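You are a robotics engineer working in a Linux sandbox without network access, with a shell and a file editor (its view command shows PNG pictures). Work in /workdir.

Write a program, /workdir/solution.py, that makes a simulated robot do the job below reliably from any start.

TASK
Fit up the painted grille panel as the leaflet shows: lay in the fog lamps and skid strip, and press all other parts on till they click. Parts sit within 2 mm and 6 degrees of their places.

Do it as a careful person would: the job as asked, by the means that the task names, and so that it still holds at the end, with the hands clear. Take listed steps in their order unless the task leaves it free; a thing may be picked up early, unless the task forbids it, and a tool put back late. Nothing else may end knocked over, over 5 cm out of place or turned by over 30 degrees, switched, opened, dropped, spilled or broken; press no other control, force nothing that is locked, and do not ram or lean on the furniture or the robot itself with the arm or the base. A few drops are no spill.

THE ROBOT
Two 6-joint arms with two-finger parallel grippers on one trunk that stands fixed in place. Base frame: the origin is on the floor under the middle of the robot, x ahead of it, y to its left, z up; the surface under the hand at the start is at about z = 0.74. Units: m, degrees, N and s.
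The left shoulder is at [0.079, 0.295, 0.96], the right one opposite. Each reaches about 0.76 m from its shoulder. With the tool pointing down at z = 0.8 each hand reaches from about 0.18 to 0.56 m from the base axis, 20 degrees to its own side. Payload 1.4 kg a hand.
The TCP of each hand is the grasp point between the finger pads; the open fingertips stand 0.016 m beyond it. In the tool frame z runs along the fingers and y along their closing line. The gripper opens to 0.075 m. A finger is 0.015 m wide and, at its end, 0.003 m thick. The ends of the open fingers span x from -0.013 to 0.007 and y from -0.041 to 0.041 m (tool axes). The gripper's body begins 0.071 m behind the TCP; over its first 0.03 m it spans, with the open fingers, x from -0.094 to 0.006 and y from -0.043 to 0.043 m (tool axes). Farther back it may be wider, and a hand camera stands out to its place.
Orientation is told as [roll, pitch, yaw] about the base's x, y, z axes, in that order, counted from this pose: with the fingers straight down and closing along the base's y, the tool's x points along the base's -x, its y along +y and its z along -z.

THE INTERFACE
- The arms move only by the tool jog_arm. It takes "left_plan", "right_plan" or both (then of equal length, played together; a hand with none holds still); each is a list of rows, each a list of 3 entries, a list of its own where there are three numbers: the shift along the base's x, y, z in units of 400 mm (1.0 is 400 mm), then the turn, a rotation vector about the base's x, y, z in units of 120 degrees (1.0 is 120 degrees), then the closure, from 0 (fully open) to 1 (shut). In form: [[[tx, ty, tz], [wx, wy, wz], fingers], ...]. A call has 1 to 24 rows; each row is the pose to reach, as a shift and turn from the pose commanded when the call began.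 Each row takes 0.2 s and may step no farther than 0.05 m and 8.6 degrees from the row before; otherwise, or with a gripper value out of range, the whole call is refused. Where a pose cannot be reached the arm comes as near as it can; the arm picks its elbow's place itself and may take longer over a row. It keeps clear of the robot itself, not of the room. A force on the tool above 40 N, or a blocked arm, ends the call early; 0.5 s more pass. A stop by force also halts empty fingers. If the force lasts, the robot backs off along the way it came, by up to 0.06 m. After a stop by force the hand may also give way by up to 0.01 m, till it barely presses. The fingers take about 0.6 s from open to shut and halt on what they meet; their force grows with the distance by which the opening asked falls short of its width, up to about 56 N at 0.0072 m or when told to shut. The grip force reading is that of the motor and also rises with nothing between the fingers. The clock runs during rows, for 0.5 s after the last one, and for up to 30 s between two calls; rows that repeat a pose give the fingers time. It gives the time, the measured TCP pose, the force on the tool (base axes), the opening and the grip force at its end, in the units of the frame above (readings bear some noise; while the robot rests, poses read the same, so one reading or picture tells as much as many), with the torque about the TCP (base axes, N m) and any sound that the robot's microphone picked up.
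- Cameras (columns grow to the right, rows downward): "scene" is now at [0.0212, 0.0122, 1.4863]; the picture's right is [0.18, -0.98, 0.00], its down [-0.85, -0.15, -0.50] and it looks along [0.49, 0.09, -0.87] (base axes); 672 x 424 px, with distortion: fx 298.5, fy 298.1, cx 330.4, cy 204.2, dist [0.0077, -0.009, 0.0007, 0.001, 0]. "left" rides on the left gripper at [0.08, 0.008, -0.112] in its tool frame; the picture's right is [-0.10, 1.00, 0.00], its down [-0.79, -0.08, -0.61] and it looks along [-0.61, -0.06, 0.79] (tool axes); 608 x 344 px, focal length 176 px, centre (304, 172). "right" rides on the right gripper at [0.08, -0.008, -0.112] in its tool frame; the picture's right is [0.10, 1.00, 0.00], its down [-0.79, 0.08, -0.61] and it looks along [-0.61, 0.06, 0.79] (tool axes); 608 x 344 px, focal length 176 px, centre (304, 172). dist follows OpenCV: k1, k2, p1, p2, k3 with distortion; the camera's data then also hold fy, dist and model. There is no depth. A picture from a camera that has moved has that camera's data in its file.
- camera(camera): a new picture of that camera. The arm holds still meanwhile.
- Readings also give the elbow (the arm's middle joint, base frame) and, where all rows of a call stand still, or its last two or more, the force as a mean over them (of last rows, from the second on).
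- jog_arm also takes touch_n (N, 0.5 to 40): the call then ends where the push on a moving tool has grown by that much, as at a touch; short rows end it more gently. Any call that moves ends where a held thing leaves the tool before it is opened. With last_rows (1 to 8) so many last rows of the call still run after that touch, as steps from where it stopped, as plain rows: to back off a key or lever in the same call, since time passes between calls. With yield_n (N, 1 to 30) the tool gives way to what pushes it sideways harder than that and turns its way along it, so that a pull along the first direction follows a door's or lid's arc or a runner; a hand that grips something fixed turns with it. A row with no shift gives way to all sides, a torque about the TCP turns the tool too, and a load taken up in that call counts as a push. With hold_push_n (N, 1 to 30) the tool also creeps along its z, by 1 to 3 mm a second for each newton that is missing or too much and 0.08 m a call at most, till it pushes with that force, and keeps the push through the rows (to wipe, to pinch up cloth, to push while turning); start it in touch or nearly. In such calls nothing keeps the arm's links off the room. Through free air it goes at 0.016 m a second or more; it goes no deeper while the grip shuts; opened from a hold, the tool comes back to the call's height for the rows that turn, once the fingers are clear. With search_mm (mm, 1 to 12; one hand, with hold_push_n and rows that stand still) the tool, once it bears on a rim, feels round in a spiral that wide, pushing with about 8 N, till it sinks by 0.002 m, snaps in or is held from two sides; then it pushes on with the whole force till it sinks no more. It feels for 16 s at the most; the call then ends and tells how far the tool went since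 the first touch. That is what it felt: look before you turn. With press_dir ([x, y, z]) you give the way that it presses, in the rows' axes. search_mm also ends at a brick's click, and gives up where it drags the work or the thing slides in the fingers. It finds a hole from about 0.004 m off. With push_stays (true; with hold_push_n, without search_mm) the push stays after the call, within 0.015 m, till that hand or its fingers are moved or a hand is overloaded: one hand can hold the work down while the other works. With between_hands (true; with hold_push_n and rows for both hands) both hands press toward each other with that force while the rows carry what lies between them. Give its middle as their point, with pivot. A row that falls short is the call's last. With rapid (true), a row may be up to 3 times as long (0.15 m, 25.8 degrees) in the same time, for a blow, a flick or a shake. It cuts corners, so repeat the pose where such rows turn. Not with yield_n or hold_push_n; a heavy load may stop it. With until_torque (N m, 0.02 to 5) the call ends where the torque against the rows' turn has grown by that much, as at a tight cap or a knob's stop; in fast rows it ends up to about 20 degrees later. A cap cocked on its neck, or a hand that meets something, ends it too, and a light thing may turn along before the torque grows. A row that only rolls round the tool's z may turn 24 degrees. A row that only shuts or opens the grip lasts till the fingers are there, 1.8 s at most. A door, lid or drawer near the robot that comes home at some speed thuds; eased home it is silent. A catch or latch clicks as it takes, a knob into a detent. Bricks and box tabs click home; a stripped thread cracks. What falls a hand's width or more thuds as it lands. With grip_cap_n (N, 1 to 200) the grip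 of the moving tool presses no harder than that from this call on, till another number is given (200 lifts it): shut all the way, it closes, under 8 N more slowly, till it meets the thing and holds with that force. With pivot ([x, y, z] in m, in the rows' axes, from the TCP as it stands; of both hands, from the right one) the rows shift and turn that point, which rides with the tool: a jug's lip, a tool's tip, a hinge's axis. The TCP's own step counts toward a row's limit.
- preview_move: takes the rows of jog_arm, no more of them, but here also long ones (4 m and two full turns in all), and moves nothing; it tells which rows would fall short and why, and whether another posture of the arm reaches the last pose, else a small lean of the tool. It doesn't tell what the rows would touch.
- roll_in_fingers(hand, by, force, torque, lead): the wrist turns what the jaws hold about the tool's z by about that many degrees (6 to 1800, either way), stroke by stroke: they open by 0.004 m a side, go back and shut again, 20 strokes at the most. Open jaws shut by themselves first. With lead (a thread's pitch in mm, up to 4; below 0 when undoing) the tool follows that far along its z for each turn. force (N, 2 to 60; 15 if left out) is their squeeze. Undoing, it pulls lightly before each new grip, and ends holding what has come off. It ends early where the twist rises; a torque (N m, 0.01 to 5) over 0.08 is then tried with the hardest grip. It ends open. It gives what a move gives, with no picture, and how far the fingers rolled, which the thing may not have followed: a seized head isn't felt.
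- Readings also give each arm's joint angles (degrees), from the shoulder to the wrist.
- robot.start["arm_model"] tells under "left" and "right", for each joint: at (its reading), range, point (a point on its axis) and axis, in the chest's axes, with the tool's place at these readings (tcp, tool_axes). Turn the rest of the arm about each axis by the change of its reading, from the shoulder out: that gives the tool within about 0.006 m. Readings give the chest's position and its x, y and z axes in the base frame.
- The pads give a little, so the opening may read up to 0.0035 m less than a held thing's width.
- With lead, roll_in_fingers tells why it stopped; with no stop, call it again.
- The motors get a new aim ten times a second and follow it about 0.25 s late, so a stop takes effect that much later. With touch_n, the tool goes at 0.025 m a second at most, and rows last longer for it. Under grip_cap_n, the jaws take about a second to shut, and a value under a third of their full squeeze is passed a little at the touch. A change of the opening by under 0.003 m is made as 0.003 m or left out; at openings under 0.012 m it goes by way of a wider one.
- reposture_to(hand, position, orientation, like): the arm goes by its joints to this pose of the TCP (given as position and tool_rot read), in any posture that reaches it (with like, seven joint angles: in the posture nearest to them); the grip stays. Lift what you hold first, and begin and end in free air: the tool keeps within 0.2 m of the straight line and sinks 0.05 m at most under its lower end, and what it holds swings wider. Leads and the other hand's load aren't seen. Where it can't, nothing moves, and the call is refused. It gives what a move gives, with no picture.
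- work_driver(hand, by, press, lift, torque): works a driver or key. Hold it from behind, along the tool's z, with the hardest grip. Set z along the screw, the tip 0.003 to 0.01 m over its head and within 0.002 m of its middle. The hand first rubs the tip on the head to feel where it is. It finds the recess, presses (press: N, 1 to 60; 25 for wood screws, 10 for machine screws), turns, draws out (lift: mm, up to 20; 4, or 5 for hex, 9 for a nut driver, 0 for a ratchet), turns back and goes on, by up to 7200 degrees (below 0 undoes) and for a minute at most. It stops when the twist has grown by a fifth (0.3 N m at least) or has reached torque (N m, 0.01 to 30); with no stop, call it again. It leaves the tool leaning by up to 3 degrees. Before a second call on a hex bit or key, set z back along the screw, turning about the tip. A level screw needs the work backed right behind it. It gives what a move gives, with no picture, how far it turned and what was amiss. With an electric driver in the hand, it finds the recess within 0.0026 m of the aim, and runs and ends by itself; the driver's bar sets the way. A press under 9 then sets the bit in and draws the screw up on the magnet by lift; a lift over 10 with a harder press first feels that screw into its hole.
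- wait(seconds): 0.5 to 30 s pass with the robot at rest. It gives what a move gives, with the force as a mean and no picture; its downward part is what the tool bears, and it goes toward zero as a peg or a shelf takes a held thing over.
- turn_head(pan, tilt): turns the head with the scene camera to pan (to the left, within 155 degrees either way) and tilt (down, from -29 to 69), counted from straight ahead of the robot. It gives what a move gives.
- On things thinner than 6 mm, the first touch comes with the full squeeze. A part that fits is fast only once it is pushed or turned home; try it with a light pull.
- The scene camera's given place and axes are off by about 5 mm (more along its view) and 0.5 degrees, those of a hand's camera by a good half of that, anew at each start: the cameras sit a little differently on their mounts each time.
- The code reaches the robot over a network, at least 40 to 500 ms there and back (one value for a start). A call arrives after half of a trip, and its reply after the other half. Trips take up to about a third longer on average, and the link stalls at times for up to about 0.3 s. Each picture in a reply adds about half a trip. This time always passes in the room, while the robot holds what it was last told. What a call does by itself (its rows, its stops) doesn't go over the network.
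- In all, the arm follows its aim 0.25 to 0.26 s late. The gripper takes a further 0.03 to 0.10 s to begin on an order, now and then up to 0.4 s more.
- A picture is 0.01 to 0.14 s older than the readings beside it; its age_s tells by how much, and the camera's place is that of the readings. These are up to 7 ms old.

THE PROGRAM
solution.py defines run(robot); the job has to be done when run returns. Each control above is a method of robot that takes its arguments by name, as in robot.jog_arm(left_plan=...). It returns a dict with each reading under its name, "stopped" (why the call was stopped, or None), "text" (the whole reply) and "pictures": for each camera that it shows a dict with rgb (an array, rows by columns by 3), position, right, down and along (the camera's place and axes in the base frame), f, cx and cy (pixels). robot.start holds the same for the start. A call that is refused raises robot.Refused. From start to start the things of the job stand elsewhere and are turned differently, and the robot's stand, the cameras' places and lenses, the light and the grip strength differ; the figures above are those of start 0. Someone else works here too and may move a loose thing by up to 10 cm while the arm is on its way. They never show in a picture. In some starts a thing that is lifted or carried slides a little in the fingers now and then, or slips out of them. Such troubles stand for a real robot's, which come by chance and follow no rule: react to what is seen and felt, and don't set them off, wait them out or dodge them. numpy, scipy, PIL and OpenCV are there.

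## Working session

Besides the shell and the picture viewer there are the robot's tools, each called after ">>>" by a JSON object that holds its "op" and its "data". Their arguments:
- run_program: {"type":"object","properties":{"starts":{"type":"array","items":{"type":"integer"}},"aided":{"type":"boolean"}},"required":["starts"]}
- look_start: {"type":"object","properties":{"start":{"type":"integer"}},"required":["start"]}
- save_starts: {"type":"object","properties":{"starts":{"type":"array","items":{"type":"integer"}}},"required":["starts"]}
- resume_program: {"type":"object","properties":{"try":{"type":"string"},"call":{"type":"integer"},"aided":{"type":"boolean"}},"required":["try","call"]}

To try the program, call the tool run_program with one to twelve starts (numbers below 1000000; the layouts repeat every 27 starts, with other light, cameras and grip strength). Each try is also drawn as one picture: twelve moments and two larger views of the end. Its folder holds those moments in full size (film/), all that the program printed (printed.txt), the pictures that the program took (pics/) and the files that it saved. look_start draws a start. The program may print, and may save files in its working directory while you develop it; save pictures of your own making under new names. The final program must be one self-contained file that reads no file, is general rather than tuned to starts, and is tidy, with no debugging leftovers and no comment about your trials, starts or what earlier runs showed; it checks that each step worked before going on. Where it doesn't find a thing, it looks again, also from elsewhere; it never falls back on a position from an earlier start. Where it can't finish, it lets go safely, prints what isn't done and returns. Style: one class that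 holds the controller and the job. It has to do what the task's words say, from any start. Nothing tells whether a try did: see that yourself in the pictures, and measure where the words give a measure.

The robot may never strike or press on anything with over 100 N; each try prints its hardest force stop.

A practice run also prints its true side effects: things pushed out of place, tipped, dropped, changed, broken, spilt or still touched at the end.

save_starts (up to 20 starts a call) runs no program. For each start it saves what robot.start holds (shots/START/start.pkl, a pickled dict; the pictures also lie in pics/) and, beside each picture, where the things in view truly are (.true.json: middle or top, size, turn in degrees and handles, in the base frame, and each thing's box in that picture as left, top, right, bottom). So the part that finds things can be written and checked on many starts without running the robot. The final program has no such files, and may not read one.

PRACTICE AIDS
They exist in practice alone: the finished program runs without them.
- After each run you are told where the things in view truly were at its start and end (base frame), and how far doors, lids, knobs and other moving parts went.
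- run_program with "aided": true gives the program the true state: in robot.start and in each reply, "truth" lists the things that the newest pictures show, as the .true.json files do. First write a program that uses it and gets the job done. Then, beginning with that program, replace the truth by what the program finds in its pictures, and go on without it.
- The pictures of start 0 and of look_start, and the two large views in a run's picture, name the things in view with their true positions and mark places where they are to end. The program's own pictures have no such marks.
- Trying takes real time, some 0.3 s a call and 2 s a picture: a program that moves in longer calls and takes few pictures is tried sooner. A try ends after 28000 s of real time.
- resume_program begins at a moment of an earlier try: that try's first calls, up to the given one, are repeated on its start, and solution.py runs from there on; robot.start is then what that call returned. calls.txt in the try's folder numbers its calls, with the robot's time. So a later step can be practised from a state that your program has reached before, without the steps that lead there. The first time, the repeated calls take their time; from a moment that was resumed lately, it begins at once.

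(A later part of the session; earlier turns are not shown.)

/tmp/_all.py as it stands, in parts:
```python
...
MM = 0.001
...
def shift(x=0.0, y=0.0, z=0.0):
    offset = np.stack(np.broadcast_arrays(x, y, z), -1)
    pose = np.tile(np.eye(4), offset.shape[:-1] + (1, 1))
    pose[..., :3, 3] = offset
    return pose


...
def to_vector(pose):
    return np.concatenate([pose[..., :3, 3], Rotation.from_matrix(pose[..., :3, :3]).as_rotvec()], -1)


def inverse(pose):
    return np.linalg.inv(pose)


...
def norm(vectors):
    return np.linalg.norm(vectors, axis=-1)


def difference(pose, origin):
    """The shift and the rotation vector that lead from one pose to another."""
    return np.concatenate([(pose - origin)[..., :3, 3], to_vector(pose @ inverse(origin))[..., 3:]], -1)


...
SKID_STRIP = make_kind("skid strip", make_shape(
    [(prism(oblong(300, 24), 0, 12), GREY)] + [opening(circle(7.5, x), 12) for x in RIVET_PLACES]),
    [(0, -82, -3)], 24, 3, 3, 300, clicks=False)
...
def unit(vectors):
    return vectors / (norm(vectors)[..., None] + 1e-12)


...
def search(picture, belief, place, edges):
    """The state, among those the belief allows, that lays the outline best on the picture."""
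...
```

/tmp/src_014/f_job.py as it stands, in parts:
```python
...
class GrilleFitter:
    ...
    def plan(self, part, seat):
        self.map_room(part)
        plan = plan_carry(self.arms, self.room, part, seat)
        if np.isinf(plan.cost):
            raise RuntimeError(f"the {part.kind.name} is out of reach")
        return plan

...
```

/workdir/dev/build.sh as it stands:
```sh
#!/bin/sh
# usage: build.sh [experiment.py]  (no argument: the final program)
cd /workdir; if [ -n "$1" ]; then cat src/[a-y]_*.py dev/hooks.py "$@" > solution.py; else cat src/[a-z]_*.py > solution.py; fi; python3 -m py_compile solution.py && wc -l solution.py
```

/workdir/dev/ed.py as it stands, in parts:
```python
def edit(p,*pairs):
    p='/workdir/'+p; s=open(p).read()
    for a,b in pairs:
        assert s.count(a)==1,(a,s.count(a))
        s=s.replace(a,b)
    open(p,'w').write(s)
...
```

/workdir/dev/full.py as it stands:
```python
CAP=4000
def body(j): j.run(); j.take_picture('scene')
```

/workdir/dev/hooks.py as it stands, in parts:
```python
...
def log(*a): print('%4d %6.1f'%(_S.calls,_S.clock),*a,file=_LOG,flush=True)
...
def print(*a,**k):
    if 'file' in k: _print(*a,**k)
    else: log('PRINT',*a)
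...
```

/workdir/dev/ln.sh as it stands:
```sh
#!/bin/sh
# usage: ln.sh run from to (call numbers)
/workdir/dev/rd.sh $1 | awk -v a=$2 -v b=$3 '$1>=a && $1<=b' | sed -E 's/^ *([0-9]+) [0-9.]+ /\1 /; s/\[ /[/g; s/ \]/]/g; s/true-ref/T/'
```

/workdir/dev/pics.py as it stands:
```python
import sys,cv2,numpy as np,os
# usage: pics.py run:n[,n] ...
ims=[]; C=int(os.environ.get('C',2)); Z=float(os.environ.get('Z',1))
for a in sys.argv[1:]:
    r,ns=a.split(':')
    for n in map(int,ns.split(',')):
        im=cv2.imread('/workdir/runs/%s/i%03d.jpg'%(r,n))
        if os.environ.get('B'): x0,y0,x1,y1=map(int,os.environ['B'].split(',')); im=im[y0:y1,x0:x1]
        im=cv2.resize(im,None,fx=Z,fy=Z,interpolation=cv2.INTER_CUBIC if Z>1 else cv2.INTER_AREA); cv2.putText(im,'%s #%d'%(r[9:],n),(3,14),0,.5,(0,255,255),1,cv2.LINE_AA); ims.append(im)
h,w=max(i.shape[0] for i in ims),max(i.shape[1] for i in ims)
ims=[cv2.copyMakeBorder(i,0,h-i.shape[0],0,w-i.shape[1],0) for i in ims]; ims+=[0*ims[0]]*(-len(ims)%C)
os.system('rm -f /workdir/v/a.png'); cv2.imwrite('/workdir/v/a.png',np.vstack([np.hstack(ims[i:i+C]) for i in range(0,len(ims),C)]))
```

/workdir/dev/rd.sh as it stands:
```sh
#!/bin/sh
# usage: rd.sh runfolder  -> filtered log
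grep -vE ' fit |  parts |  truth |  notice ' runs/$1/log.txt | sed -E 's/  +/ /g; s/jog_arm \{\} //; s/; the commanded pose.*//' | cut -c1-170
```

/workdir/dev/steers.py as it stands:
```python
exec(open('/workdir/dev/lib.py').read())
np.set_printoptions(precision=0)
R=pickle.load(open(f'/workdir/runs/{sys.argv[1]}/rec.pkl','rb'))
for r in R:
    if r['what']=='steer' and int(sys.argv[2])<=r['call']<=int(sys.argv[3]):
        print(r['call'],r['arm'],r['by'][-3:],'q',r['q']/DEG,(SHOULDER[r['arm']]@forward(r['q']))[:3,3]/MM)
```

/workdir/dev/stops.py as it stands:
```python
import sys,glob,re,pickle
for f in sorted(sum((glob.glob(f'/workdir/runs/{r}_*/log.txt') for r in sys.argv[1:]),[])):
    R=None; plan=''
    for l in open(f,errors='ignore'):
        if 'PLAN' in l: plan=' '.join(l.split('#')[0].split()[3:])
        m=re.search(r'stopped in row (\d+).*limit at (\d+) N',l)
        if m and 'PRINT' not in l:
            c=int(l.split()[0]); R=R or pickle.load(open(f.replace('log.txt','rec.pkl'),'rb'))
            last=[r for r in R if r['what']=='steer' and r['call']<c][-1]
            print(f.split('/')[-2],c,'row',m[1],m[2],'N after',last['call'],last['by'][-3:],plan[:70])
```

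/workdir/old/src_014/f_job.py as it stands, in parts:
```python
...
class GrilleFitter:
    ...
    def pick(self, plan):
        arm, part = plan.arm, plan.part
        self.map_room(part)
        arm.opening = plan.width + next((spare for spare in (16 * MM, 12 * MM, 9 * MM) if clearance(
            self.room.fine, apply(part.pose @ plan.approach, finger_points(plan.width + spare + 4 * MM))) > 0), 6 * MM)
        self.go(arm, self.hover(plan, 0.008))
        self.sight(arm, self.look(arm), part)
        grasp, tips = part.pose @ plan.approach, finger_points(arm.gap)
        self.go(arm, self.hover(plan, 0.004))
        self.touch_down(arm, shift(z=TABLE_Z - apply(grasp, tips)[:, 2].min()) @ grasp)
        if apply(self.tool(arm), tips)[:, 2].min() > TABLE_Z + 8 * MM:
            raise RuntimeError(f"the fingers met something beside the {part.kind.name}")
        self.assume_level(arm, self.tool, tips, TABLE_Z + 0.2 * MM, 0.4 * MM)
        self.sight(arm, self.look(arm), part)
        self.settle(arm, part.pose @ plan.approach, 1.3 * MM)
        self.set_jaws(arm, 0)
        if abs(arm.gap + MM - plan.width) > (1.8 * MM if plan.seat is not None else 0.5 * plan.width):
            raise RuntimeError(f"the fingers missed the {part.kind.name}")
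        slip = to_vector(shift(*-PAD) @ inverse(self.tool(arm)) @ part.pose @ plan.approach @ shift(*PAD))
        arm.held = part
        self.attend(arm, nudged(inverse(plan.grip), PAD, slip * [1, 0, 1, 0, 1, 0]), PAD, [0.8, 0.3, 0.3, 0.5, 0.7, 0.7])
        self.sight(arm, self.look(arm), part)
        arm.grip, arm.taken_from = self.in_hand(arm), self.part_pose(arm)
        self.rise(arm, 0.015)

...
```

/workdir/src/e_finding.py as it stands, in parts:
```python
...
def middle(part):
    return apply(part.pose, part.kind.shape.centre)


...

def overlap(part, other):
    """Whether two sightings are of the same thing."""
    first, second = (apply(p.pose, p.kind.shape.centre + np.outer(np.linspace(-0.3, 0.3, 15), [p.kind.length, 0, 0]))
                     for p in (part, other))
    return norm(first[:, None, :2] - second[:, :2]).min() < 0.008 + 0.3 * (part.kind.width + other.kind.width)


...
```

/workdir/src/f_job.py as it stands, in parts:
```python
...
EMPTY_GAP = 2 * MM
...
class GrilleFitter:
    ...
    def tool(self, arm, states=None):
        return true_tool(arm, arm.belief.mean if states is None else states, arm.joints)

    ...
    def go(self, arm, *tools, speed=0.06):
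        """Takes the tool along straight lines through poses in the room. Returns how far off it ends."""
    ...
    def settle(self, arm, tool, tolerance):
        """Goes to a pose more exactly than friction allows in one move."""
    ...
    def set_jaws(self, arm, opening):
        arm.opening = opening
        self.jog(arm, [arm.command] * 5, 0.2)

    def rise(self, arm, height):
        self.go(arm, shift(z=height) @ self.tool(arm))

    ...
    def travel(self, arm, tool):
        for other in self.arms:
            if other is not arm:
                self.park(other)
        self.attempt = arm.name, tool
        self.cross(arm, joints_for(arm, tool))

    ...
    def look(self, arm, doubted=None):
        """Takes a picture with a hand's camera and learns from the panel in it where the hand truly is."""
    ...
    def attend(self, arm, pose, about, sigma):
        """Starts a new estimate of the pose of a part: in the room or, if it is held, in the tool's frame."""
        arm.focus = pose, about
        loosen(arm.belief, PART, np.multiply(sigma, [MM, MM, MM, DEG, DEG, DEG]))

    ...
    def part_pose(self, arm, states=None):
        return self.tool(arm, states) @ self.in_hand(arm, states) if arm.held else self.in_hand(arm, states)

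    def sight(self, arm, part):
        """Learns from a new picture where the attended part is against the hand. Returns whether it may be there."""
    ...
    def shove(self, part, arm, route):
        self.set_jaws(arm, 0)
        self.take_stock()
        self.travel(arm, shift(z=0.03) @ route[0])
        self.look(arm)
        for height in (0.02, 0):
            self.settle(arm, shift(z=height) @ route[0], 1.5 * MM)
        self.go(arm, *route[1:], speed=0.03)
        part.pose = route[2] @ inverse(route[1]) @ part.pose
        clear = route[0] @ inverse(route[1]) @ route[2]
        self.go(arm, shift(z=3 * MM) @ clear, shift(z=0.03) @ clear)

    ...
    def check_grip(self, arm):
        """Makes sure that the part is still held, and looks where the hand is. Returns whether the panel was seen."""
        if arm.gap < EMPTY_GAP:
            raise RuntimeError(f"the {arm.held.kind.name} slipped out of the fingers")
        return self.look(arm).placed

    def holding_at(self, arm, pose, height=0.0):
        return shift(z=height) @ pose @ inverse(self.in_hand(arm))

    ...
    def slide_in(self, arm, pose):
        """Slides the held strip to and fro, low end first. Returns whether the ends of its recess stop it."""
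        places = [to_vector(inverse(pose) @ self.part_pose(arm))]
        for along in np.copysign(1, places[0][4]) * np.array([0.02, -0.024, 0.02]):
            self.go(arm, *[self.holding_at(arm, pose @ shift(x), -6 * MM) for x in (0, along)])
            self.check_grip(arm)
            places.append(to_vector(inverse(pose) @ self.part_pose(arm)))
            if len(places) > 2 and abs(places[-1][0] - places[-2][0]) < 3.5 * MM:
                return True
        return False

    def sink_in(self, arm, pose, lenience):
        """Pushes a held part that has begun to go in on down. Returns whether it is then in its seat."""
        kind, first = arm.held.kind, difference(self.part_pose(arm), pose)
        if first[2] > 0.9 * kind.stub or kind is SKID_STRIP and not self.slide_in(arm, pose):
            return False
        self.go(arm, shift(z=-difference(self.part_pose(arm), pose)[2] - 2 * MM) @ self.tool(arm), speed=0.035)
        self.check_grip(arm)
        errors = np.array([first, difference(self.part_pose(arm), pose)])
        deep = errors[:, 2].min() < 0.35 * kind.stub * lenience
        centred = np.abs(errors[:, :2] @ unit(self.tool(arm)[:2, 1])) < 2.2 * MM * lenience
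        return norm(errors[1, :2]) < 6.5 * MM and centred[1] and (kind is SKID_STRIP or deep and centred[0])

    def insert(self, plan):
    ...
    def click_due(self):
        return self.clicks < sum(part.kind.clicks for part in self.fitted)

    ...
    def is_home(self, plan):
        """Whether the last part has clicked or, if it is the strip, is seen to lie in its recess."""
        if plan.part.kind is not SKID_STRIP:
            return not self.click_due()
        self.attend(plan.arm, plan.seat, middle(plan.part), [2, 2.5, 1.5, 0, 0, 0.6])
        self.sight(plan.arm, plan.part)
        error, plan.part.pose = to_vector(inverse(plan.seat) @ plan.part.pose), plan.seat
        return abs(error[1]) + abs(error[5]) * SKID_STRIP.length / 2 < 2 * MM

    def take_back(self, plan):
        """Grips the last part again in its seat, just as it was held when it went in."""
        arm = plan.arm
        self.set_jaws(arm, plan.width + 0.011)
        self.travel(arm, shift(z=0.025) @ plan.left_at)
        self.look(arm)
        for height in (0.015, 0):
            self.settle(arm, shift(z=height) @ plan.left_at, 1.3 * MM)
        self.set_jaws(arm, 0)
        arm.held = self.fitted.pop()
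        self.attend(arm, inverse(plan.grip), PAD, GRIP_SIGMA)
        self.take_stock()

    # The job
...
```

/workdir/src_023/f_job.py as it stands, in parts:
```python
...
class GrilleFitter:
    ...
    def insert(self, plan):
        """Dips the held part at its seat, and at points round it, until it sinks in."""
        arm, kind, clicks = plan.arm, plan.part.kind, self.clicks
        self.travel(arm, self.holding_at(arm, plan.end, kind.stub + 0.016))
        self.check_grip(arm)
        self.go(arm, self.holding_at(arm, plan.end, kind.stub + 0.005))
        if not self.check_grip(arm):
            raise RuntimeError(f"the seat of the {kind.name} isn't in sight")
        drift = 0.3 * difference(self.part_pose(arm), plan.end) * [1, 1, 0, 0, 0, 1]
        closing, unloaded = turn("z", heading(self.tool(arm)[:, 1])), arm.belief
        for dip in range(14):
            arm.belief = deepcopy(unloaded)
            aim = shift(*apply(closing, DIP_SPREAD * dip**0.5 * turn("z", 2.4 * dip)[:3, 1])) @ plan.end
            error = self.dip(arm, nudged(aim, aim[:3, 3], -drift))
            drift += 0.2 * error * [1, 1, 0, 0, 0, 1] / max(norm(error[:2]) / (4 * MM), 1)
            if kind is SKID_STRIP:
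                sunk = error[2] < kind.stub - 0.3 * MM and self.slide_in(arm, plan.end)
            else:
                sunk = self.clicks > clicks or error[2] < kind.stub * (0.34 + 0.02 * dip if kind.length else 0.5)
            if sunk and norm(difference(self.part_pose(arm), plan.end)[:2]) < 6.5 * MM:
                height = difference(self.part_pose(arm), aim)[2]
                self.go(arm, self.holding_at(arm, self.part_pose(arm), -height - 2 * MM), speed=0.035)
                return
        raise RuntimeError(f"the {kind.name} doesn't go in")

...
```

```bash
cd /workdir && dev/ln.sh 035_start1089 270 325 | cut -c1-230; python3 dev/steers.py 035_start1089 286 293 | cut -c1-250
```

```text
271 #62 at [-3.2 -0.9 3.1 0. 0.7 -0.1] Fz 5 T [-3.3 -0.9 4.3] yaw -91 tilt 8
273 #63 at [-2.9 -1.5 2.9 0.4 0.2 -0.3] Fz 2 T [-2.3 -0.9 4.3] yaw -91 tilt 7
277 #64 at [-3.5 -1.5 1.3 0.8 0.7 -0.6] Fz 4 T [-2.3 -0.9 4.3] yaw -91 tilt 7
279 #65 at [-3.2 -2. 1.3 1.1 0.5 -0.7] Fz 0 T [-2.3 -0.9 4.3] yaw -91 tilt 7
279 inserted s2
292 F [2.1, -1.3, 0.7] w 0.0 stopped in row 5 (left hand): the force on the tool passed its limit at 56 N (the readings are from after the stop)
292 PRINT Trouble: the left arm was held up (stopped in row 5 (left hand): the force on the tool passed its limit at 56 N (the readings are from after the stop)
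303 press s2 left L39/-0 [10, 18, 23, 3] NOCLICK
304 PRINT Trouble: the short chrome slat isn't home.
320 TAKEBACK gap 11.8
324 #69 at [-147.6 224. 17.7 8.4 0.7 0.4] Fz 1 
286 left ['push_home', 'travel', 'cross'] q [-27.  63.  50.  34.   5.   7.] [597.  33. 813.]
288 left ['push_home', 'settle', 'go'] q [-27.  63.  50.  33.   5.   8.] [598.  35. 810.]
289 left ['push_home', 'settle', 'go'] q [-27.  63.  51.  33.   5.   8.] [597.  36. 808.]
290 left ['g', 'touch_down', 'go'] q [-27.  64.  52.  30.   6.   7.] [601.  34. 800.]
```

```bash
cd /workdir && dev/ln.sh 035_start1102 575 690 | cut -c1-150 | awk 'NR<16 || NR%3==0'; echo; dev/ln.sh 035_start1102 965 1300 | cut -c1-150 | awk 'NR<42 || /PLAN|PRINT|picked|inserted/ || NR>120'
```

```text
578 sight #131 [10.8 0.2 16.4 -0.6 -0.1 -0.6] T [4.7 -1.3 -0.5] yaw -170 tilt 0
585 felt -1.0 True
586 sight #132 [-4.6 1.3 -10.1 0.2 0.1 0.1] T [4.6 -1. -0.5] yaw -170 tilt 0
592 picked #133 gap 70.5 grip [-2. -0.1 0.8 0. -1.6 0.3] T [5.1 -1.9 1.] yaw -171 tilt 0
595 #134 at [-9.9 -3.4 23.3 -0.7 0.5 0.4] Fz -0 T [2. 8.4 24.5] yaw 90 tilt 2
597 #135 at [-0.5 -2.1 12.6 -0.5 -0.1 -0.1] Fz -1 T [4. -0.6 12.5] yaw 90 tilt 2
601 #136 at [1.4 -0.7 4.6 -0.5 -0.2 0.4] Fz 4 T [6. -2.6 6.5] yaw 91 tilt 1
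603 #137 at [1.8 0.2 5.4 -0.3 -0.3 0.4] Fz 4 T [6. -2.6 6.5] yaw 91 tilt 2
607 #138 at [0.5 3.9 8. 0.2 0.1 -0.2] Fz 6 T [10. -1.6 8.5] yaw 90 tilt 1
611 #139 at [0.6 2.8 5.8 0.3 0.1 -0.2] Fz 3 T [9. -0.6 8.5] yaw 90 tilt 0
613 #140 at [-0.3 6.5 8. 0.9 -0.1 -0.2] Fz 3 T [13. -1.6 8.5] yaw 90 tilt 0
617 #141 at [2.1 -1.1 4.1 -0. -0.3 0.5] Fz 3 T [6. -2.6 6.5] yaw 91 tilt 1
619 #142 at [2.5 -0.2 5.4 0.1 -0.3 0.5] Fz 4 T [6. -2.6 6.5] yaw 91 tilt 1
623 #143 at [-1.2 4.6 6.8 0.3 0.5 0.5] Fz 2 T [10. 0.4 8.5] yaw 90 tilt 0
625 #144 at [-1.6 6.6 6.7 1. 0.6 0.6] Fz 4 T [12. 0.4 8.5] yaw 90 tilt 0
635 #147 at [1.7 -0.5 4.7 -0.4 -0. 0.] Fz 5 T [6. -2.6 7.5] yaw 90 tilt 1
643 #150 at [-0.6 6.5 7.5 1.2 -0.4 -0.2] Fz 3 T [13. -0.6 8.5] yaw 90 tilt 1
653 #153 at [0.6 4.1 5.4 0.2 -0. -0.2] Fz 3 T [10. -0.6 8.5] yaw 90 tilt 0
661 #156 at [-3. 2.9 7.3 1.4 0.2 -0.3] Fz 3 T [9. 1.4 8.5] yaw 90 tilt 1
671 #159 at [-0.3 2.6 5. -0. -0. -0.4] Fz 4 T [8. -0.6 8.5] yaw 90 tilt 1
679 #162 at [-1.1 -3.8 6.6 1.1 -0. -0.4] Fz 2 T [2. -0.6 8.5] yaw 90 tilt 0
690 PLAN run right cost 62 at [400.5 105.] [0 -36 99] -> [0 -36 1] w72 seat #164 T [4.5 -3. -0.5] yaw -171 tilt 0

968 sight #226 [0.3 -4.2 15.2 0.5 -1.2 0.1] T [4.1 3.2 -0.] yaw -8 tilt 0
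971 felt -0.6 True
972 sight #227 [-5.5 -1.1 -2.1 0.1 -0.2 -0.1] T [1.7 4.1 -0.] yaw -8 tilt 0
980 F [-0.5, 0.0, -0.1] w 0.0 stopped in row 4 (right hand): the held thing left the tool
980 PRINT Trouble: the right arm was held up (stopped in row 4 (right hand): the held thing left the tool
986 SURVEY #229 {'rivet': -1} extra 0 block 1
989 PLAN strip right cost 59 at [660. -552.] [0 -40 -9] -> [0 -40 91] w24 seat #230 T [8. 1. -0.] yaw -8 tilt 0
992 sight #231 [8.8 -3.4 16.7 0.7 -0.3 0.5] T [5.4 2.5 -0.] yaw -8 tilt 0
994 felt -0.1 True
995 sight #232 [-3.3 -0.5 -3.6 -0. 0.3 0.2] T [4.2 3.3 -0.] yaw -8 tilt 0
1001 picked #233 gap 23.0 grip [-1.4 -0.1 -0.5 0.1 -0.3 -0.1] T [3.2 4.2 -1.] yaw -9 tilt 0
1004 #234 at [-2.4 0.7 12.4 0.1 0.6 0.2] Fz -0 T [4.5 -5.8 13.] yaw 92 tilt 1
1006 #235 at [-2.2 0.5 4.5 0.2 0.5 -0.] Fz -0 T [4.5 -5.8 6.] yaw 91 tilt 1
1010 #236 at [1.3 -0.4 -1.3 -0.1 -0.1 0.2] Fz 4 T [5.5 -1.8 -0.] yaw 92 tilt 0
1012 #237 at [-2.1 -0.6 3.3 -0.4 -1.9 0.6] Fz 1 T [4.5 -2.8 4.] yaw 92 tilt 2
1014 #238 at [1.7 -0.5 -1.4 0.4 0.9 -0.2] Fz 4 T [5.5 -1.8 -0.] yaw 91 tilt 1
1016 #239 at [-1.9 0.4 2.3 -0.2 -1.4 0.7] Fz 1 T [4.5 -2.8 3.] yaw 92 tilt 1
1020 #240 at [1.4 -4.8 1.6 -0.9 0.1 0.3] Fz 6 T [9.5 -1.8 3.] yaw 92 tilt 0
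1022 #241 at [22.6 -1.8 1.9 -0.8 0.1 0.8] Fz 2 T [6.5 19.2 3.] yaw 92 tilt 0
1024 #242 at [0.1 -3. 6.5 -1.4 -2.5 1.9] Fz 1 T [8.5 -2.8 7.] yaw 93 tilt 2
1026 #243 at [21.4 -5.1 1.7 -0.7 -0.8 0.1] Fz 2 T [9.5 18.2 3.] yaw 91 tilt 0
1030 #244 at [0.5 -1.4 0.4 -0.5 -0.4 0.1] Fz 5 T [7.5 -0.8 3.] yaw 92 tilt 0
1032 #245 at [-2. 0.9 4.5 -0.4 -2. 1.5] Fz 1 T [3.5 -2.8 6.] yaw 93 tilt 1
1034 #246 at [26.1 -5.4 2.1 -1.2 -0.8 0.2] Fz 2 T [9.5 23.2 3.] yaw 92 tilt 1
1036 #247 at [0.2 -2.5 4.6 -1.4 -2.1 1.8] Fz 2 T [7.5 -2.8 6.] yaw 93 tilt 1
1040 #248 at [-0. -0.6 0.3 -0.4 -0.4 0.2] Fz 5 T [5.5 -2.8 2.] yaw 92 tilt 1
1042 #249 at [-12.9 -0.1 0.6 -0.1 -0.6 0.4] Fz 1 T [5.5 -15.8 2.] yaw 92 tilt 1
1044 #250 at [1.9 -0.5 -1.4 0.9 1. -0.2] Fz 7 T [5.5 -1.8 -0.] yaw 91 tilt 1
1046 #251 at [-2.3 0. 2.1 -0.4 -1.5 0.5] Fz 1 T [4.5 -2.8 4.] yaw 92 tilt 1
1050 #252 at [6.3 -5.1 1.7 -1.5 -0.3 0.] Fz 4 T [9.5 3.2 3.] yaw 91 tilt 1
1052 #253 at [0. -1.4 7. -1.4 -2.6 1.6] Fz 2 T [6.5 -2.8 8.] yaw 93 tilt 2
1054 #254 at [24.2 -4.2 1.6 -1.1 -0.1 0.4] Fz 2 T [8.5 21.2 3.] yaw 92 tilt 1
1056 #255 at [0.1 -3.7 6.4 -1.6 -2.2 1.5] Fz 1 T [8.5 -2.8 7.] yaw 93 tilt 2
1060 #256 at [-2.7 -0.1 0.3 -0.7 0.1 0.1] Fz 4 T [5.5 -5.8 2.] yaw 91 tilt 1
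1062 #257 at [3.8 -0.6 -1.5 0.1 0.6 -0.1] Fz 6 T [5.5 -1.8 -0.] yaw 91 tilt 0
1064 #258 at [-2.2 1. 6.5 -0.4 -2.9 1.1] Fz 1 T [3.5 -2.8 8.] yaw 93 tilt 3
1066 #259 at [1.8 -0.5 -1.4 0.4 0.5 -0.1] Fz 6 T [5.5 -1.8 -0.] yaw 91 tilt 1
1070 #260 at [0.5 -0.1 -1.3 -0.3 0.3 0.1] Fz 3 T [5.5 -2.8 -0.] yaw 91 tilt 0
1072 #261 at [3.6 -0.3 -1.1 0.5 0.7 0.1] Fz 6 T [5.5 -1.8 -0.] yaw 91 tilt 1
1074 #262 at [-0.1 2.3 7.1 -0.3 -2.7 1.4] Fz 2 T [3.5 -2.8 8.] yaw 93 tilt 3
1076 #263 at [4.6 0.9 -1.1 0.3 0.7 0.2] Fz 6 T [5.5 -1.8 -0.] yaw 91 tilt 1
1146 PRINT Trouble: the skid strip doesn't go in.
1157 PLAN strip right cost 93 at [663. -556.5] [0 -40 -9] -> [0 -40 91] w24 seat #293 T [2. 3.5 -0.] yaw -9 tilt 0
1173 picked #296 gap 23.0 grip [-0.2 -0.1 -0.7 0.2 -0.2 0.2] T [2.2 4.8 -0.8] yaw -9 tilt 0
1286 #341 at [0.4 2.2 6.9 0.2 -3.2 1.2] Fz 1 T [3.5 -2.8 8.] yaw 93 tilt 3
1288 #342 at [1.1 1.8 6.4 0.2 -3.4 1.] Fz 1 T [3.5 -2.8 8.] yaw 93 tilt 3
1288 inserted strip
1291 sight #343 [23.2 -2. 27.8 1.3 2.9 0.5] T [5.9 -3.6 1.2] yaw 92 tilt 0
1291 STRIPHOME True [-0.8 -0.4 -1.2 0. 0. 0.1] T [5.5 -2.8 -0.] yaw 92 tilt 0
1294 PLAN rivet right cost 45 at [509.2 -377.7] [0 1 -120] -> [0 1 -43] w16 STOP [427.2 -156.1] #344 
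1298 sight #345 [-3.3 -3.4 25.6 0.2 0.2 -0.] 
1300 felt -1.6 True
```

```bash
cd /workdir && cat > dev/slides.py <<'E'
import glob,re,sys,pickle
import numpy as np
rows=[]
for d in sorted(glob.glob('runs/0[23]*')):
    if int(d.split('/')[1][:3])<27: continue
    try: R=pickle.load(open(d+'/rec.pkl','rb')); L=open(d+'/log.txt').read().split('\n')
    except Exception: continue
    by={e['call']+1:e['by'] for e in R if e['what']=='steer'}; on=False; seq=[]
    for l in L:
        if 'PLAN ' in l: on='PLAN strip' in l and 'seat' in l
        m=on and re.search(r'^ *(\d+) .*#\d+ at \[([^\]]*)\].*true-ref \[([^\]]*)\]',l)
        if m:
            a=np.array(m[2].split(),float); t=np.array(m[3].split(),float)
            if 'slide_in' in by.get(int(m[1]),[]): seq.append((a,t))
            elif seq: rows.append((d[9:],seq)); seq=[]
P=[(r,s[i],s[i+1]) for r,s in rows for i in range(len(s)-1)]
print(len(rows),'slide sets',len(P),'pairs')
for lo,hi in ((0,2),(2,3.5),(3.5,5),(5,7),(7,10),(10,14),(14,50)):
    Q=[p for p in P if lo<=abs(p[1][0][0]-p[2][0][0])<hi]
    low=[min(p[1:],key=lambda s:s[0][2]) for p in Q]
    print((lo,hi),len(Q),'truly down at the lower:',sum(s[1][2]<1.2 for s in low),'| not:',' '.join('%s(y%.1f z%.1f w%.1f T%.0f)'%(p[0][5:],s[0][1],s[0][2],s[0][5],s[1][2]) for p,s in zip(Q,low) if s[1][2]>=1.2)[:900 if hi<15 else 0])
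S=np.array([[*a,*t] for r,s in rows for a,t in s]); down=S[:,8]<1.2
for name,k in (('x',0),('y',1),('z',2),('yaw',5)): print(name,'down',np.percentile(np.abs(S[down,k]) if k!=2 else S[down,k],[50,90,97,100]).round(1),'up',np.percentile(np.abs(S[~down,k]) if k!=2 else S[~down,k],[0,3,10,50]).round(1))
E
python3 dev/slides.py
```

```text
106 slide sets 165 pairs
(0, 2) 39 truly down at the lower: 29 | not: 191(y0.1 z0.9 w-0.3 T2) 199(y-4.3 z1.5 w0.7 T3) 205(y-3.6 z1.3 w0.3 T3) 229(y-1.7 z0.5 w1.2 T3) 1014(y-1.8 z0.6 w0.8 T3) 1025(y-4.4 z2.7 w-1.0 T4) 1038(y-4.1 z2.2 w0.9 T3) 1083(y-5.9 z4.2 w-1.2 T5) 1083(y0.0 z1.4 w-0.3 T2) 1085(y-0.5 z3.5 w0.0 T4)
(2, 3.5) 13 truly down at the lower: 9 | not: 199(y-2.8 z1.3 w0.8 T3) 220(y-6.4 z1.7 w-0.8 T3) 1024(y-4.4 z1.4 w-0.9 T3) 1031(y-4.7 z1.6 w-0.8 T3)
(3.5, 5) 49 truly down at the lower: 38 | not: 191(y1.6 z1.5 w-0.1 T2) 191(y1.6 z1.5 w-0.1 T2) 211(y0.6 z0.2 w-1.2 T3) 1025(y-0.4 z1.7 w-0.1 T3) 1025(y-0.3 z1.5 w-0.1 T3) 1025(y-0.4 z1.7 w-0.1 T3) 1025(y-0.3 z2.1 w-0.1 T3) 1085(y0.1 z4.8 w-0.1 T5) 1085(y-0.0 z4.3 w-0.1 T5) 1085(y0.7 z4.2 w-0.0 T5) 1092(y-3.1 z1.5 w0.4 T3)
(5, 7) 8 truly down at the lower: 8 | not: 
(7, 10) 1 truly down at the lower: 1 | not: 
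(10, 14) 0 truly down at the lower: 0 | not: 
(14, 50) 55 truly down at the lower: 8 | not: 
x down [1.2 3.7 4.4 5.2] up [0.  0.1 0.1 0.9]
y down [0.4 1.  1.6 2. ] up [0.  0.1 0.3 1.6]
z down [-0.7  1.   1.3  2.3] up [-0.4  0.2  0.9  2.6]
yaw down [0.3 0.6 0.8 0.9] up [0.  0.1 0.1 0.7]
```

```bash
cd /workdir && python3 - <<'E'
exec(open('/workdir/dev/ed.py').read())
edit('src/f_job.py',("""        \"\"\"Slides the held strip to and fro, low end first. Returns whether the ends of its recess stop it.\"\"\"
        places = [to_vector(inverse(pose) @ self.part_pose(arm))]
        for along in np.copysign(1, places[0][4]) * np.array([0.02, -0.024, 0.02]):
            self.go(arm, *[self.holding_at(arm, pose @ shift(x), -6 * MM) for x in (0, along)])
            self.check_grip(arm)
            places.append(to_vector(inverse(pose) @ self.part_pose(arm)))
            if len(places) > 2 and abs(places[-1][0] - places[-2][0]) < 3.5 * MM:
                return True
""","""        \"\"\"Slides the held strip to and fro, and ends where it lies lower. Returns whether both ends of its recess stop it.\"\"\"
        places = [to_vector(inverse(pose) @ self.part_pose(arm))]
        for along in np.copysign(1, places[0][4]) * np.array([0.02, -0.024, 0.02, -0.02]):
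            self.go(arm, *[self.holding_at(arm, pose @ shift(x), -6 * MM) for x in (0, along)])
            self.check_grip(arm)
            places.append(to_vector(inverse(pose) @ self.part_pose(arm)))
            slid, _, risen = (places[-1] - places[-2])[:3]
            if len(places) > 2 and abs(slid) < 9 * MM and risen < MM:
                return True
"""),
("""        errors = np.array([first, difference(self.part_pose(arm), pose)])
        deep = errors[:, 2].min() < 0.35 * kind.stub * lenience
        centred = np.abs(errors[:, :2] @ unit(self.tool(arm)[:2, 1])) < 2.2 * MM * lenience
        return norm(errors[1, :2]) < 6.5 * MM and centred[1] and (kind is SKID_STRIP or deep and centred[0])
""","""        if kind is SKID_STRIP:
            return out_of_line(kind, self.part_pose(arm), pose) < 3.3 * MM * lenience
        errors = np.array([first, difference(self.part_pose(arm), pose)])
        deep = errors[:, 2].min() < 0.35 * kind.stub * lenience
        centred = np.abs(errors[:, :2] @ unit(self.tool(arm)[:2, 1])).max() < 2.2 * MM * lenience
        return deep and centred and norm(errors[1, :2]) < 6.5 * MM
"""),
("""        if plan.part.kind is not SKID_STRIP:
            return not self.click_due()
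        self.attend(plan.arm, plan.seat, middle(plan.part), [2, 2.5, 1.5, 0, 0, 0.6])
        self.sight(plan.arm, plan.part)
        error, plan.part.pose = to_vector(inverse(plan.seat) @ plan.part.pose), plan.seat
        return abs(error[1]) + abs(error[5]) * SKID_STRIP.length / 2 < 2 * MM
""","""        arm, part = plan.arm, plan.part
        if part.kind is not SKID_STRIP:
            return not self.click_due()
        for _ in range(2):
            self.look(arm, part)
            self.rise(arm, 0.01)
            self.attend(arm, plan.seat, middle(part), [2, 2.5, 1.5, 0, 0, 0.6])
            seen = self.sight(arm, part)
            error, part.pose = out_of_line(part.kind, part.pose, plan.seat), plan.seat
            if seen and error < 2 * MM:
                return True
        return False
"""),
("""        self.set_jaws(arm, 0)
        arm.held = self.fitted.pop()
""","""        self.set_jaws(arm, 0)
        if arm.gap < EMPTY_GAP and plan.part.kind is SKID_STRIP:
            plan.left_at = plan.end @ plan.grip
            raise RuntimeError("the fingers missed the skid strip")
        arm.held = self.fitted.pop()
"""))
edit('src/e_finding.py',("""def overlap(part, other):
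""","""def out_of_line(kind, pose, seat):
    \"\"\"How far the worse end of a long part lies beside its seat.\"\"\"
    error = to_vector(inverse(seat) @ pose)
    return abs(error[1]) + abs(error[5]) * kind.length / 2


def overlap(part, other):
"""))
E
grep -h TAKEBACK runs/0[23]*/log.txt | awk '{print $NF}' | sort -n | tr '\n' ' '; grep -l "TAKEBACK gap 0" runs/0[23]*/log.txt
```

```text
0.0 0.0 0.0 0.0 0.0 0.0 10.7 11.8 14.4 14.7 15.1 23.0 70.7 runs/020_start62/log.txt
runs/020_start65/log.txt
runs/023_start184/log.txt
runs/027_start198/log.txt
runs/030_start1025/log.txt
runs/035_start1091/log.txt
```

```bash
cd /workdir && python3 - <<'E'
exec(open('/workdir/dev/ed.py').read())
edit('src/f_job.py',("""        \"\"\"Grips the last part again in its seat, just as it was held when it went in.\"\"\"
        arm = plan.arm
        self.set_jaws(arm, plan.width + 0.011)
        self.travel(arm, shift(z=0.025) @ plan.left_at)
        self.look(arm)
        for height in (0.015, 0):
            self.settle(arm, shift(z=height) @ plan.left_at, 1.3 * MM)
        self.set_jaws(arm, 0)
        if arm.gap < EMPTY_GAP and plan.part.kind is SKID_STRIP:
            plan.left_at = plan.end @ plan.grip
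            raise RuntimeError("the fingers missed the skid strip")
""","""        \"\"\"Grips the last part again, where it was let go or else where it sits when it is home.\"\"\"
        arm = plan.arm
        for grasp in (plan.left_at, plan.end @ plan.grip):
            self.set_jaws(arm, plan.width + 0.011)
            self.travel(arm, shift(z=0.025) @ grasp)
            self.look(arm, plan.part)
            for height in (0.015, 0):
                self.settle(arm, shift(z=height) @ grasp, 1.3 * MM)
            self.set_jaws(arm, 0)
            if arm.gap > EMPTY_GAP:
                break
"""))
E
python3 dev/slips.py 027 028 030 033 035 | cut -c1-200; python3 dev/stops.py 027 028 030 033 035 | cut -c1-170
```

```text
27_start195 s3  w12 pick 3 dt 1.0 calls 1 row 3 [0.33, -0.164, 0.747] t0
27_start205 tow  w31 pick 14 dt 89.7 calls 40 row 4 [0.342, -0.529, 0.749] t0
28_start217 s3  w12 pick 1 dt 2.7 calls 1 row 11 [0.316, -0.168, 0.746] t90
28_start220 strip  w24 pick 20 dt 2.3 calls 1 row 7 [0.427, -0.49, 0.746] t0
28_start220 strip  w24 pick 21 dt 1.2 calls 1 row 4 [0.426, -0.489, 0.746] t0
0_start1016 fog  w48 pick 7 dt 1.9 calls 1 row 5 [0.499, 0.252, 0.776] t0 [0.594, 0.332, 0.758] t0
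0_start1025 rivet  w16 pick 24 dt 3.2 calls 1 row 13 
3_start1023 s3  w12 pick 5 dt 1.7 calls 1 row 6 [0.284, 0.066, 0.747] t0
3_start1029 sens  w21 pick 3 dt 1.7 calls 1 row 2 [0.764, -0.006, 0.75] t77 [0.687, -0.207, 0.75] t0
3_start1029 s3  w12 pick 7 dt 2.1 calls 1 row 5 [0.379, -0.045, 0.747] t0
3_start1031 run  w72 pick 15 dt 3.4 calls 1 row 11 [0.345, 0.069, 0.748] t90 [0.608, 0.168, 0.776] t0
3_start1031 strip  w24 pick 24 dt 75.2 calls 37 row 4 [0.492, -0.456, 0.746] t0
3_start1035 radar  w32 pick 1 dt 3.4 calls 1 row 11 [0.638, -0.256, 0.751] t60
3_start1052 fog  w48 pick 9 dt 1.7 calls 1 row 5 [0.525, 0.108, 0.776] t0 [0.347, -0.123, 0.758] t0
5_start1096 rivet  w16 pick 23 dt 1.8 calls 1 row 7 
5_start1102 strip  w24 pick 22 dt 81.9 calls 43 row 4 [0.668, -0.551, 0.746] t0
1430 picks
027_start194 179 row 1 40 N after 178 ['pick', 'settle', 'go'] s2 right cost 51 at [421.5 -85.5] [ 0 0 80] -> [ 0 0 97] w12 STOP [391
027_start199 49 row 5 40 N after 48 ['straddle', 'settle', 'go'] s4 left cost 43 at [264. 160.5] [ 0 0 70] -> [ 0 0 -85] w12 STOP [315.
028_start230 93 row 5 40 N after 92 ['straddle', 'settle', 'go'] s4 left cost 15 at [298.5 142.5] [ 0 -36 -80] -> [ 0 -36 -85] w12 seat
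030_start1012 724 row 6 40 N after 723 ['straddle', 'settle', 'go'] rivet right cost 15 at [ 278. -102.4] [ 0 -35 75] -> [ 0 40 132] w16 s
030_start1016 846 row 5 40 N after 844 ['put_down', 'travel', 'cross'] rivet right cost 49 at [ 503.9 -186.6] [ 0 -1 -38] -> [ 0 -1 81] w16 S
030_start1025 1324 row 4 111 N after 1320 ['g', 'touch_down', 'go'] rivet left cost 19 at [272.4 99.5] [ 0 35 75] -> [ 0 -40 -48] w16 seat
033_start1038 58 row 6 40 N after 56 ['put_down', 'travel', 'cross'] rivet right cost 69 at [552.6 -37.7] [ 0 -33 43] -> [ 0 -33 90] w16 ST
035_start1089 292 row 5 56 N after 290 ['g', 'touch_down', 'go'] s2 right cost 39 at [ 375. -121.5] [ 0 -36 90] -> [-10 -36 95] w12 sea
```

```bash
cd /workdir && awk '$1>=250 && $1<=322' runs/035_start1089/log.txt | grep -v " fit " | cut -c1-150 | head -20; python3 - <<'E'
import pickle
R=pickle.load(open('/workdir/runs/035_start1089/rec.pkl','rb'))
for e in R:
    if e['what']=='pic' and 64<=e['n']<=69: print(e['n'],e['call'],e['cam'],[(t['centre'],t['tilt'],t['yaw']) for t in e['truth'] if t['name']=='short chrome slat'])
E
Z=1.3 C=2 python3 dev/pics.py 035_start1089:65,66,67,68
```

```text
 250  614.0  picked #55 gap 11.1 grip [-1.4 -0.5  0.3  0.1  0.1 -0.1] true-ref [-4.3  2.2 -0.3] yaw -91 tilt 0
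 253  620.5   #56 at [-2.5 -4.  22.  -0.1  0.2 -0.1] Fz 0 true-ref [-2.3 -0.9 22.3] yaw -91 tilt 8
 255  622.4   #57 at [-0.5 -1.4 11.1  0.1  0.2 -0.1] Fz 0 true-ref [-3.3  1.1 11.3] yaw -91 tilt 8
 259  631.5   #58 at [-2.9 -0.9  3.5  0.1  0.7  0. ] Fz 4 true-ref [-3.3 -0.9  4.3] yaw -91 tilt 8
 261  633.3   #59 at [-2.8 -1.   3.5  0.6  0.3 -0. ] Fz 3 true-ref [-3.3 -0.9  4.3] yaw -91 tilt 7
 265  642.6   #60 at [-0.5 -3.   5.5 -0.2  1.  -0.2] Fz 5 true-ref [-1.3  2.1  6.3] yaw -91 tilt 8
 267  644.6   #61 at [-0.4 -3.1  5.7 -0.1  0.8 -0.2] Fz 2 true-ref [-1.3  2.1  7.3] yaw -91 tilt 8
 271  653.7   #62 at [-3.2 -0.9  3.1  0.   0.7 -0.1] Fz 5 true-ref [-3.3 -0.9  4.3] yaw -91 tilt 8
 273  655.5   #63 at [-2.9 -1.5  2.9  0.4  0.2 -0.3] Fz 2 true-ref [-2.3 -0.9  4.3] yaw -91 tilt 7
 277  664.8   #64 at [-3.5 -1.5  1.3  0.8  0.7 -0.6] Fz 4 true-ref [-2.3 -0.9  4.3] yaw -91 tilt 7
 279  666.6   #65 at [-3.2 -2.   1.3  1.1  0.5 -0.7] Fz 0 true-ref [-2.3 -0.9  4.3] yaw -91 tilt 7
 279  666.6  inserted s2
 292  698.3     jog_arm {} F [2.1, -1.3, 0.7] w 0.0 stopped in row 5 (left hand): the force on the tool passed its limit at 56 N (the readings are fro
 292  698.3 PRINT Trouble: the left arm was held up (stopped in row 5 (left hand): the force on the tool passed its limit at 56 N (the readings are fr
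 303  719.7   press s2 left L39/-0 [10, 18, 23, 3] NOCLICK
 304  721.4 PRINT Trouble: the short chrome slat isn't home.
 320  754.8 TAKEBACK gap 11.8
64 277 right [([0.598, 0.015, 0.784], 7, -91.0)]
65 279 right [([0.598, 0.015, 0.784], 7, -91.0)]
66 287 left [([0.599, 0.015, 0.783], 3, -91.0)]
67 297 left [([0.605, 0.014, 0.776], 3, -96.0)]
68 310 right [([0.604, 0.014, 0.776], 3, -96.0)]
69 324 right [([0.372, -0.125, 0.762], 4, -91.0)]
```

View /workdir/v/a.png

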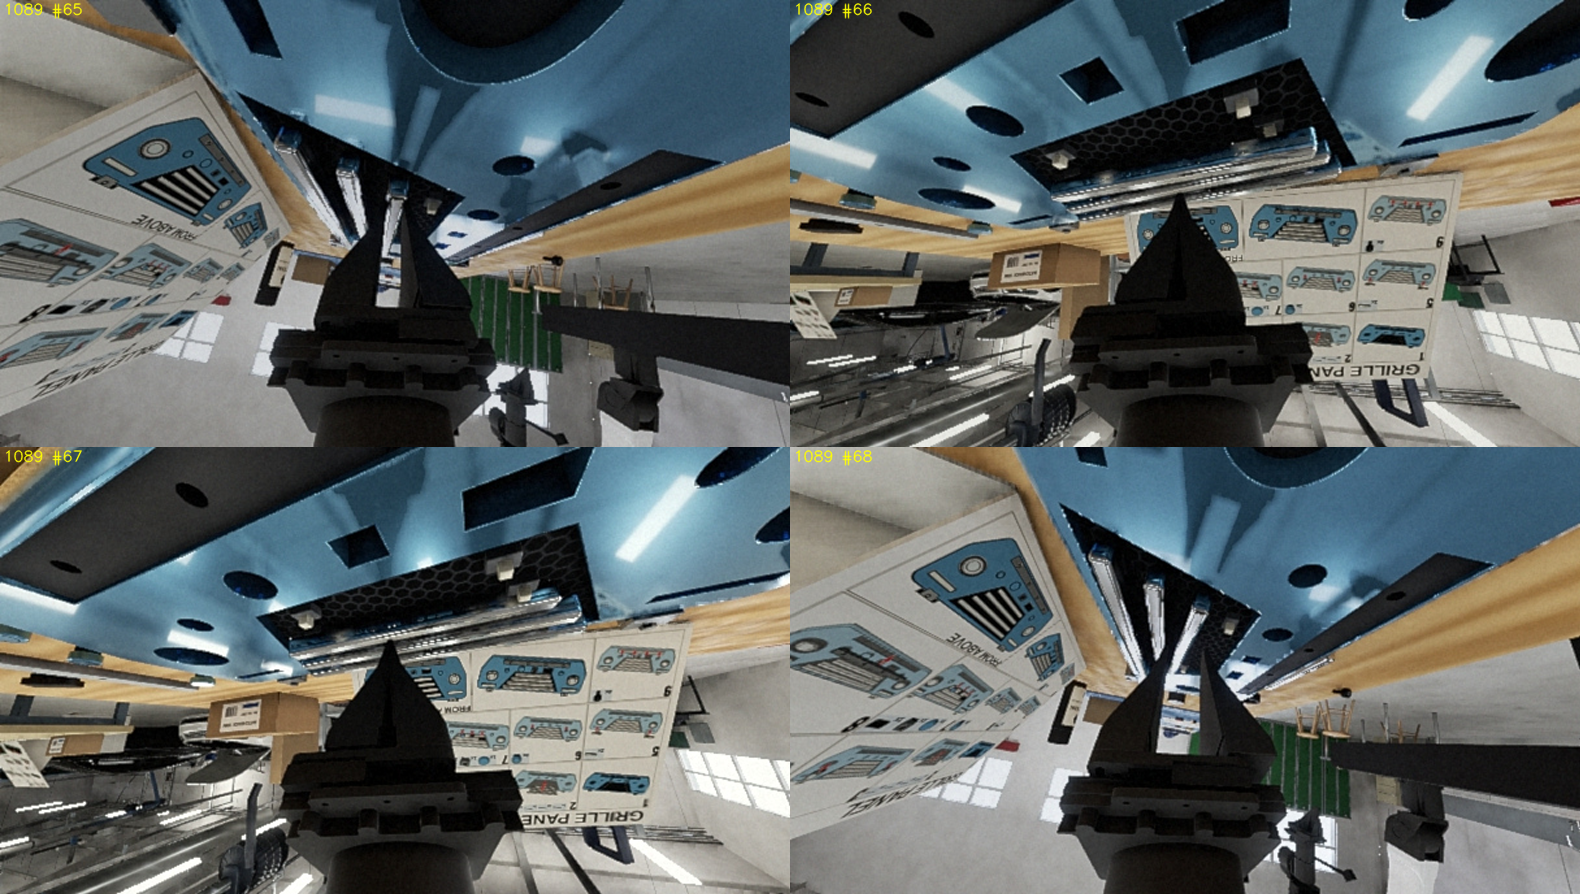

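```bash
cd /workdir && dev/build.sh dev/full.py
```

```text
1856 solution.py
```

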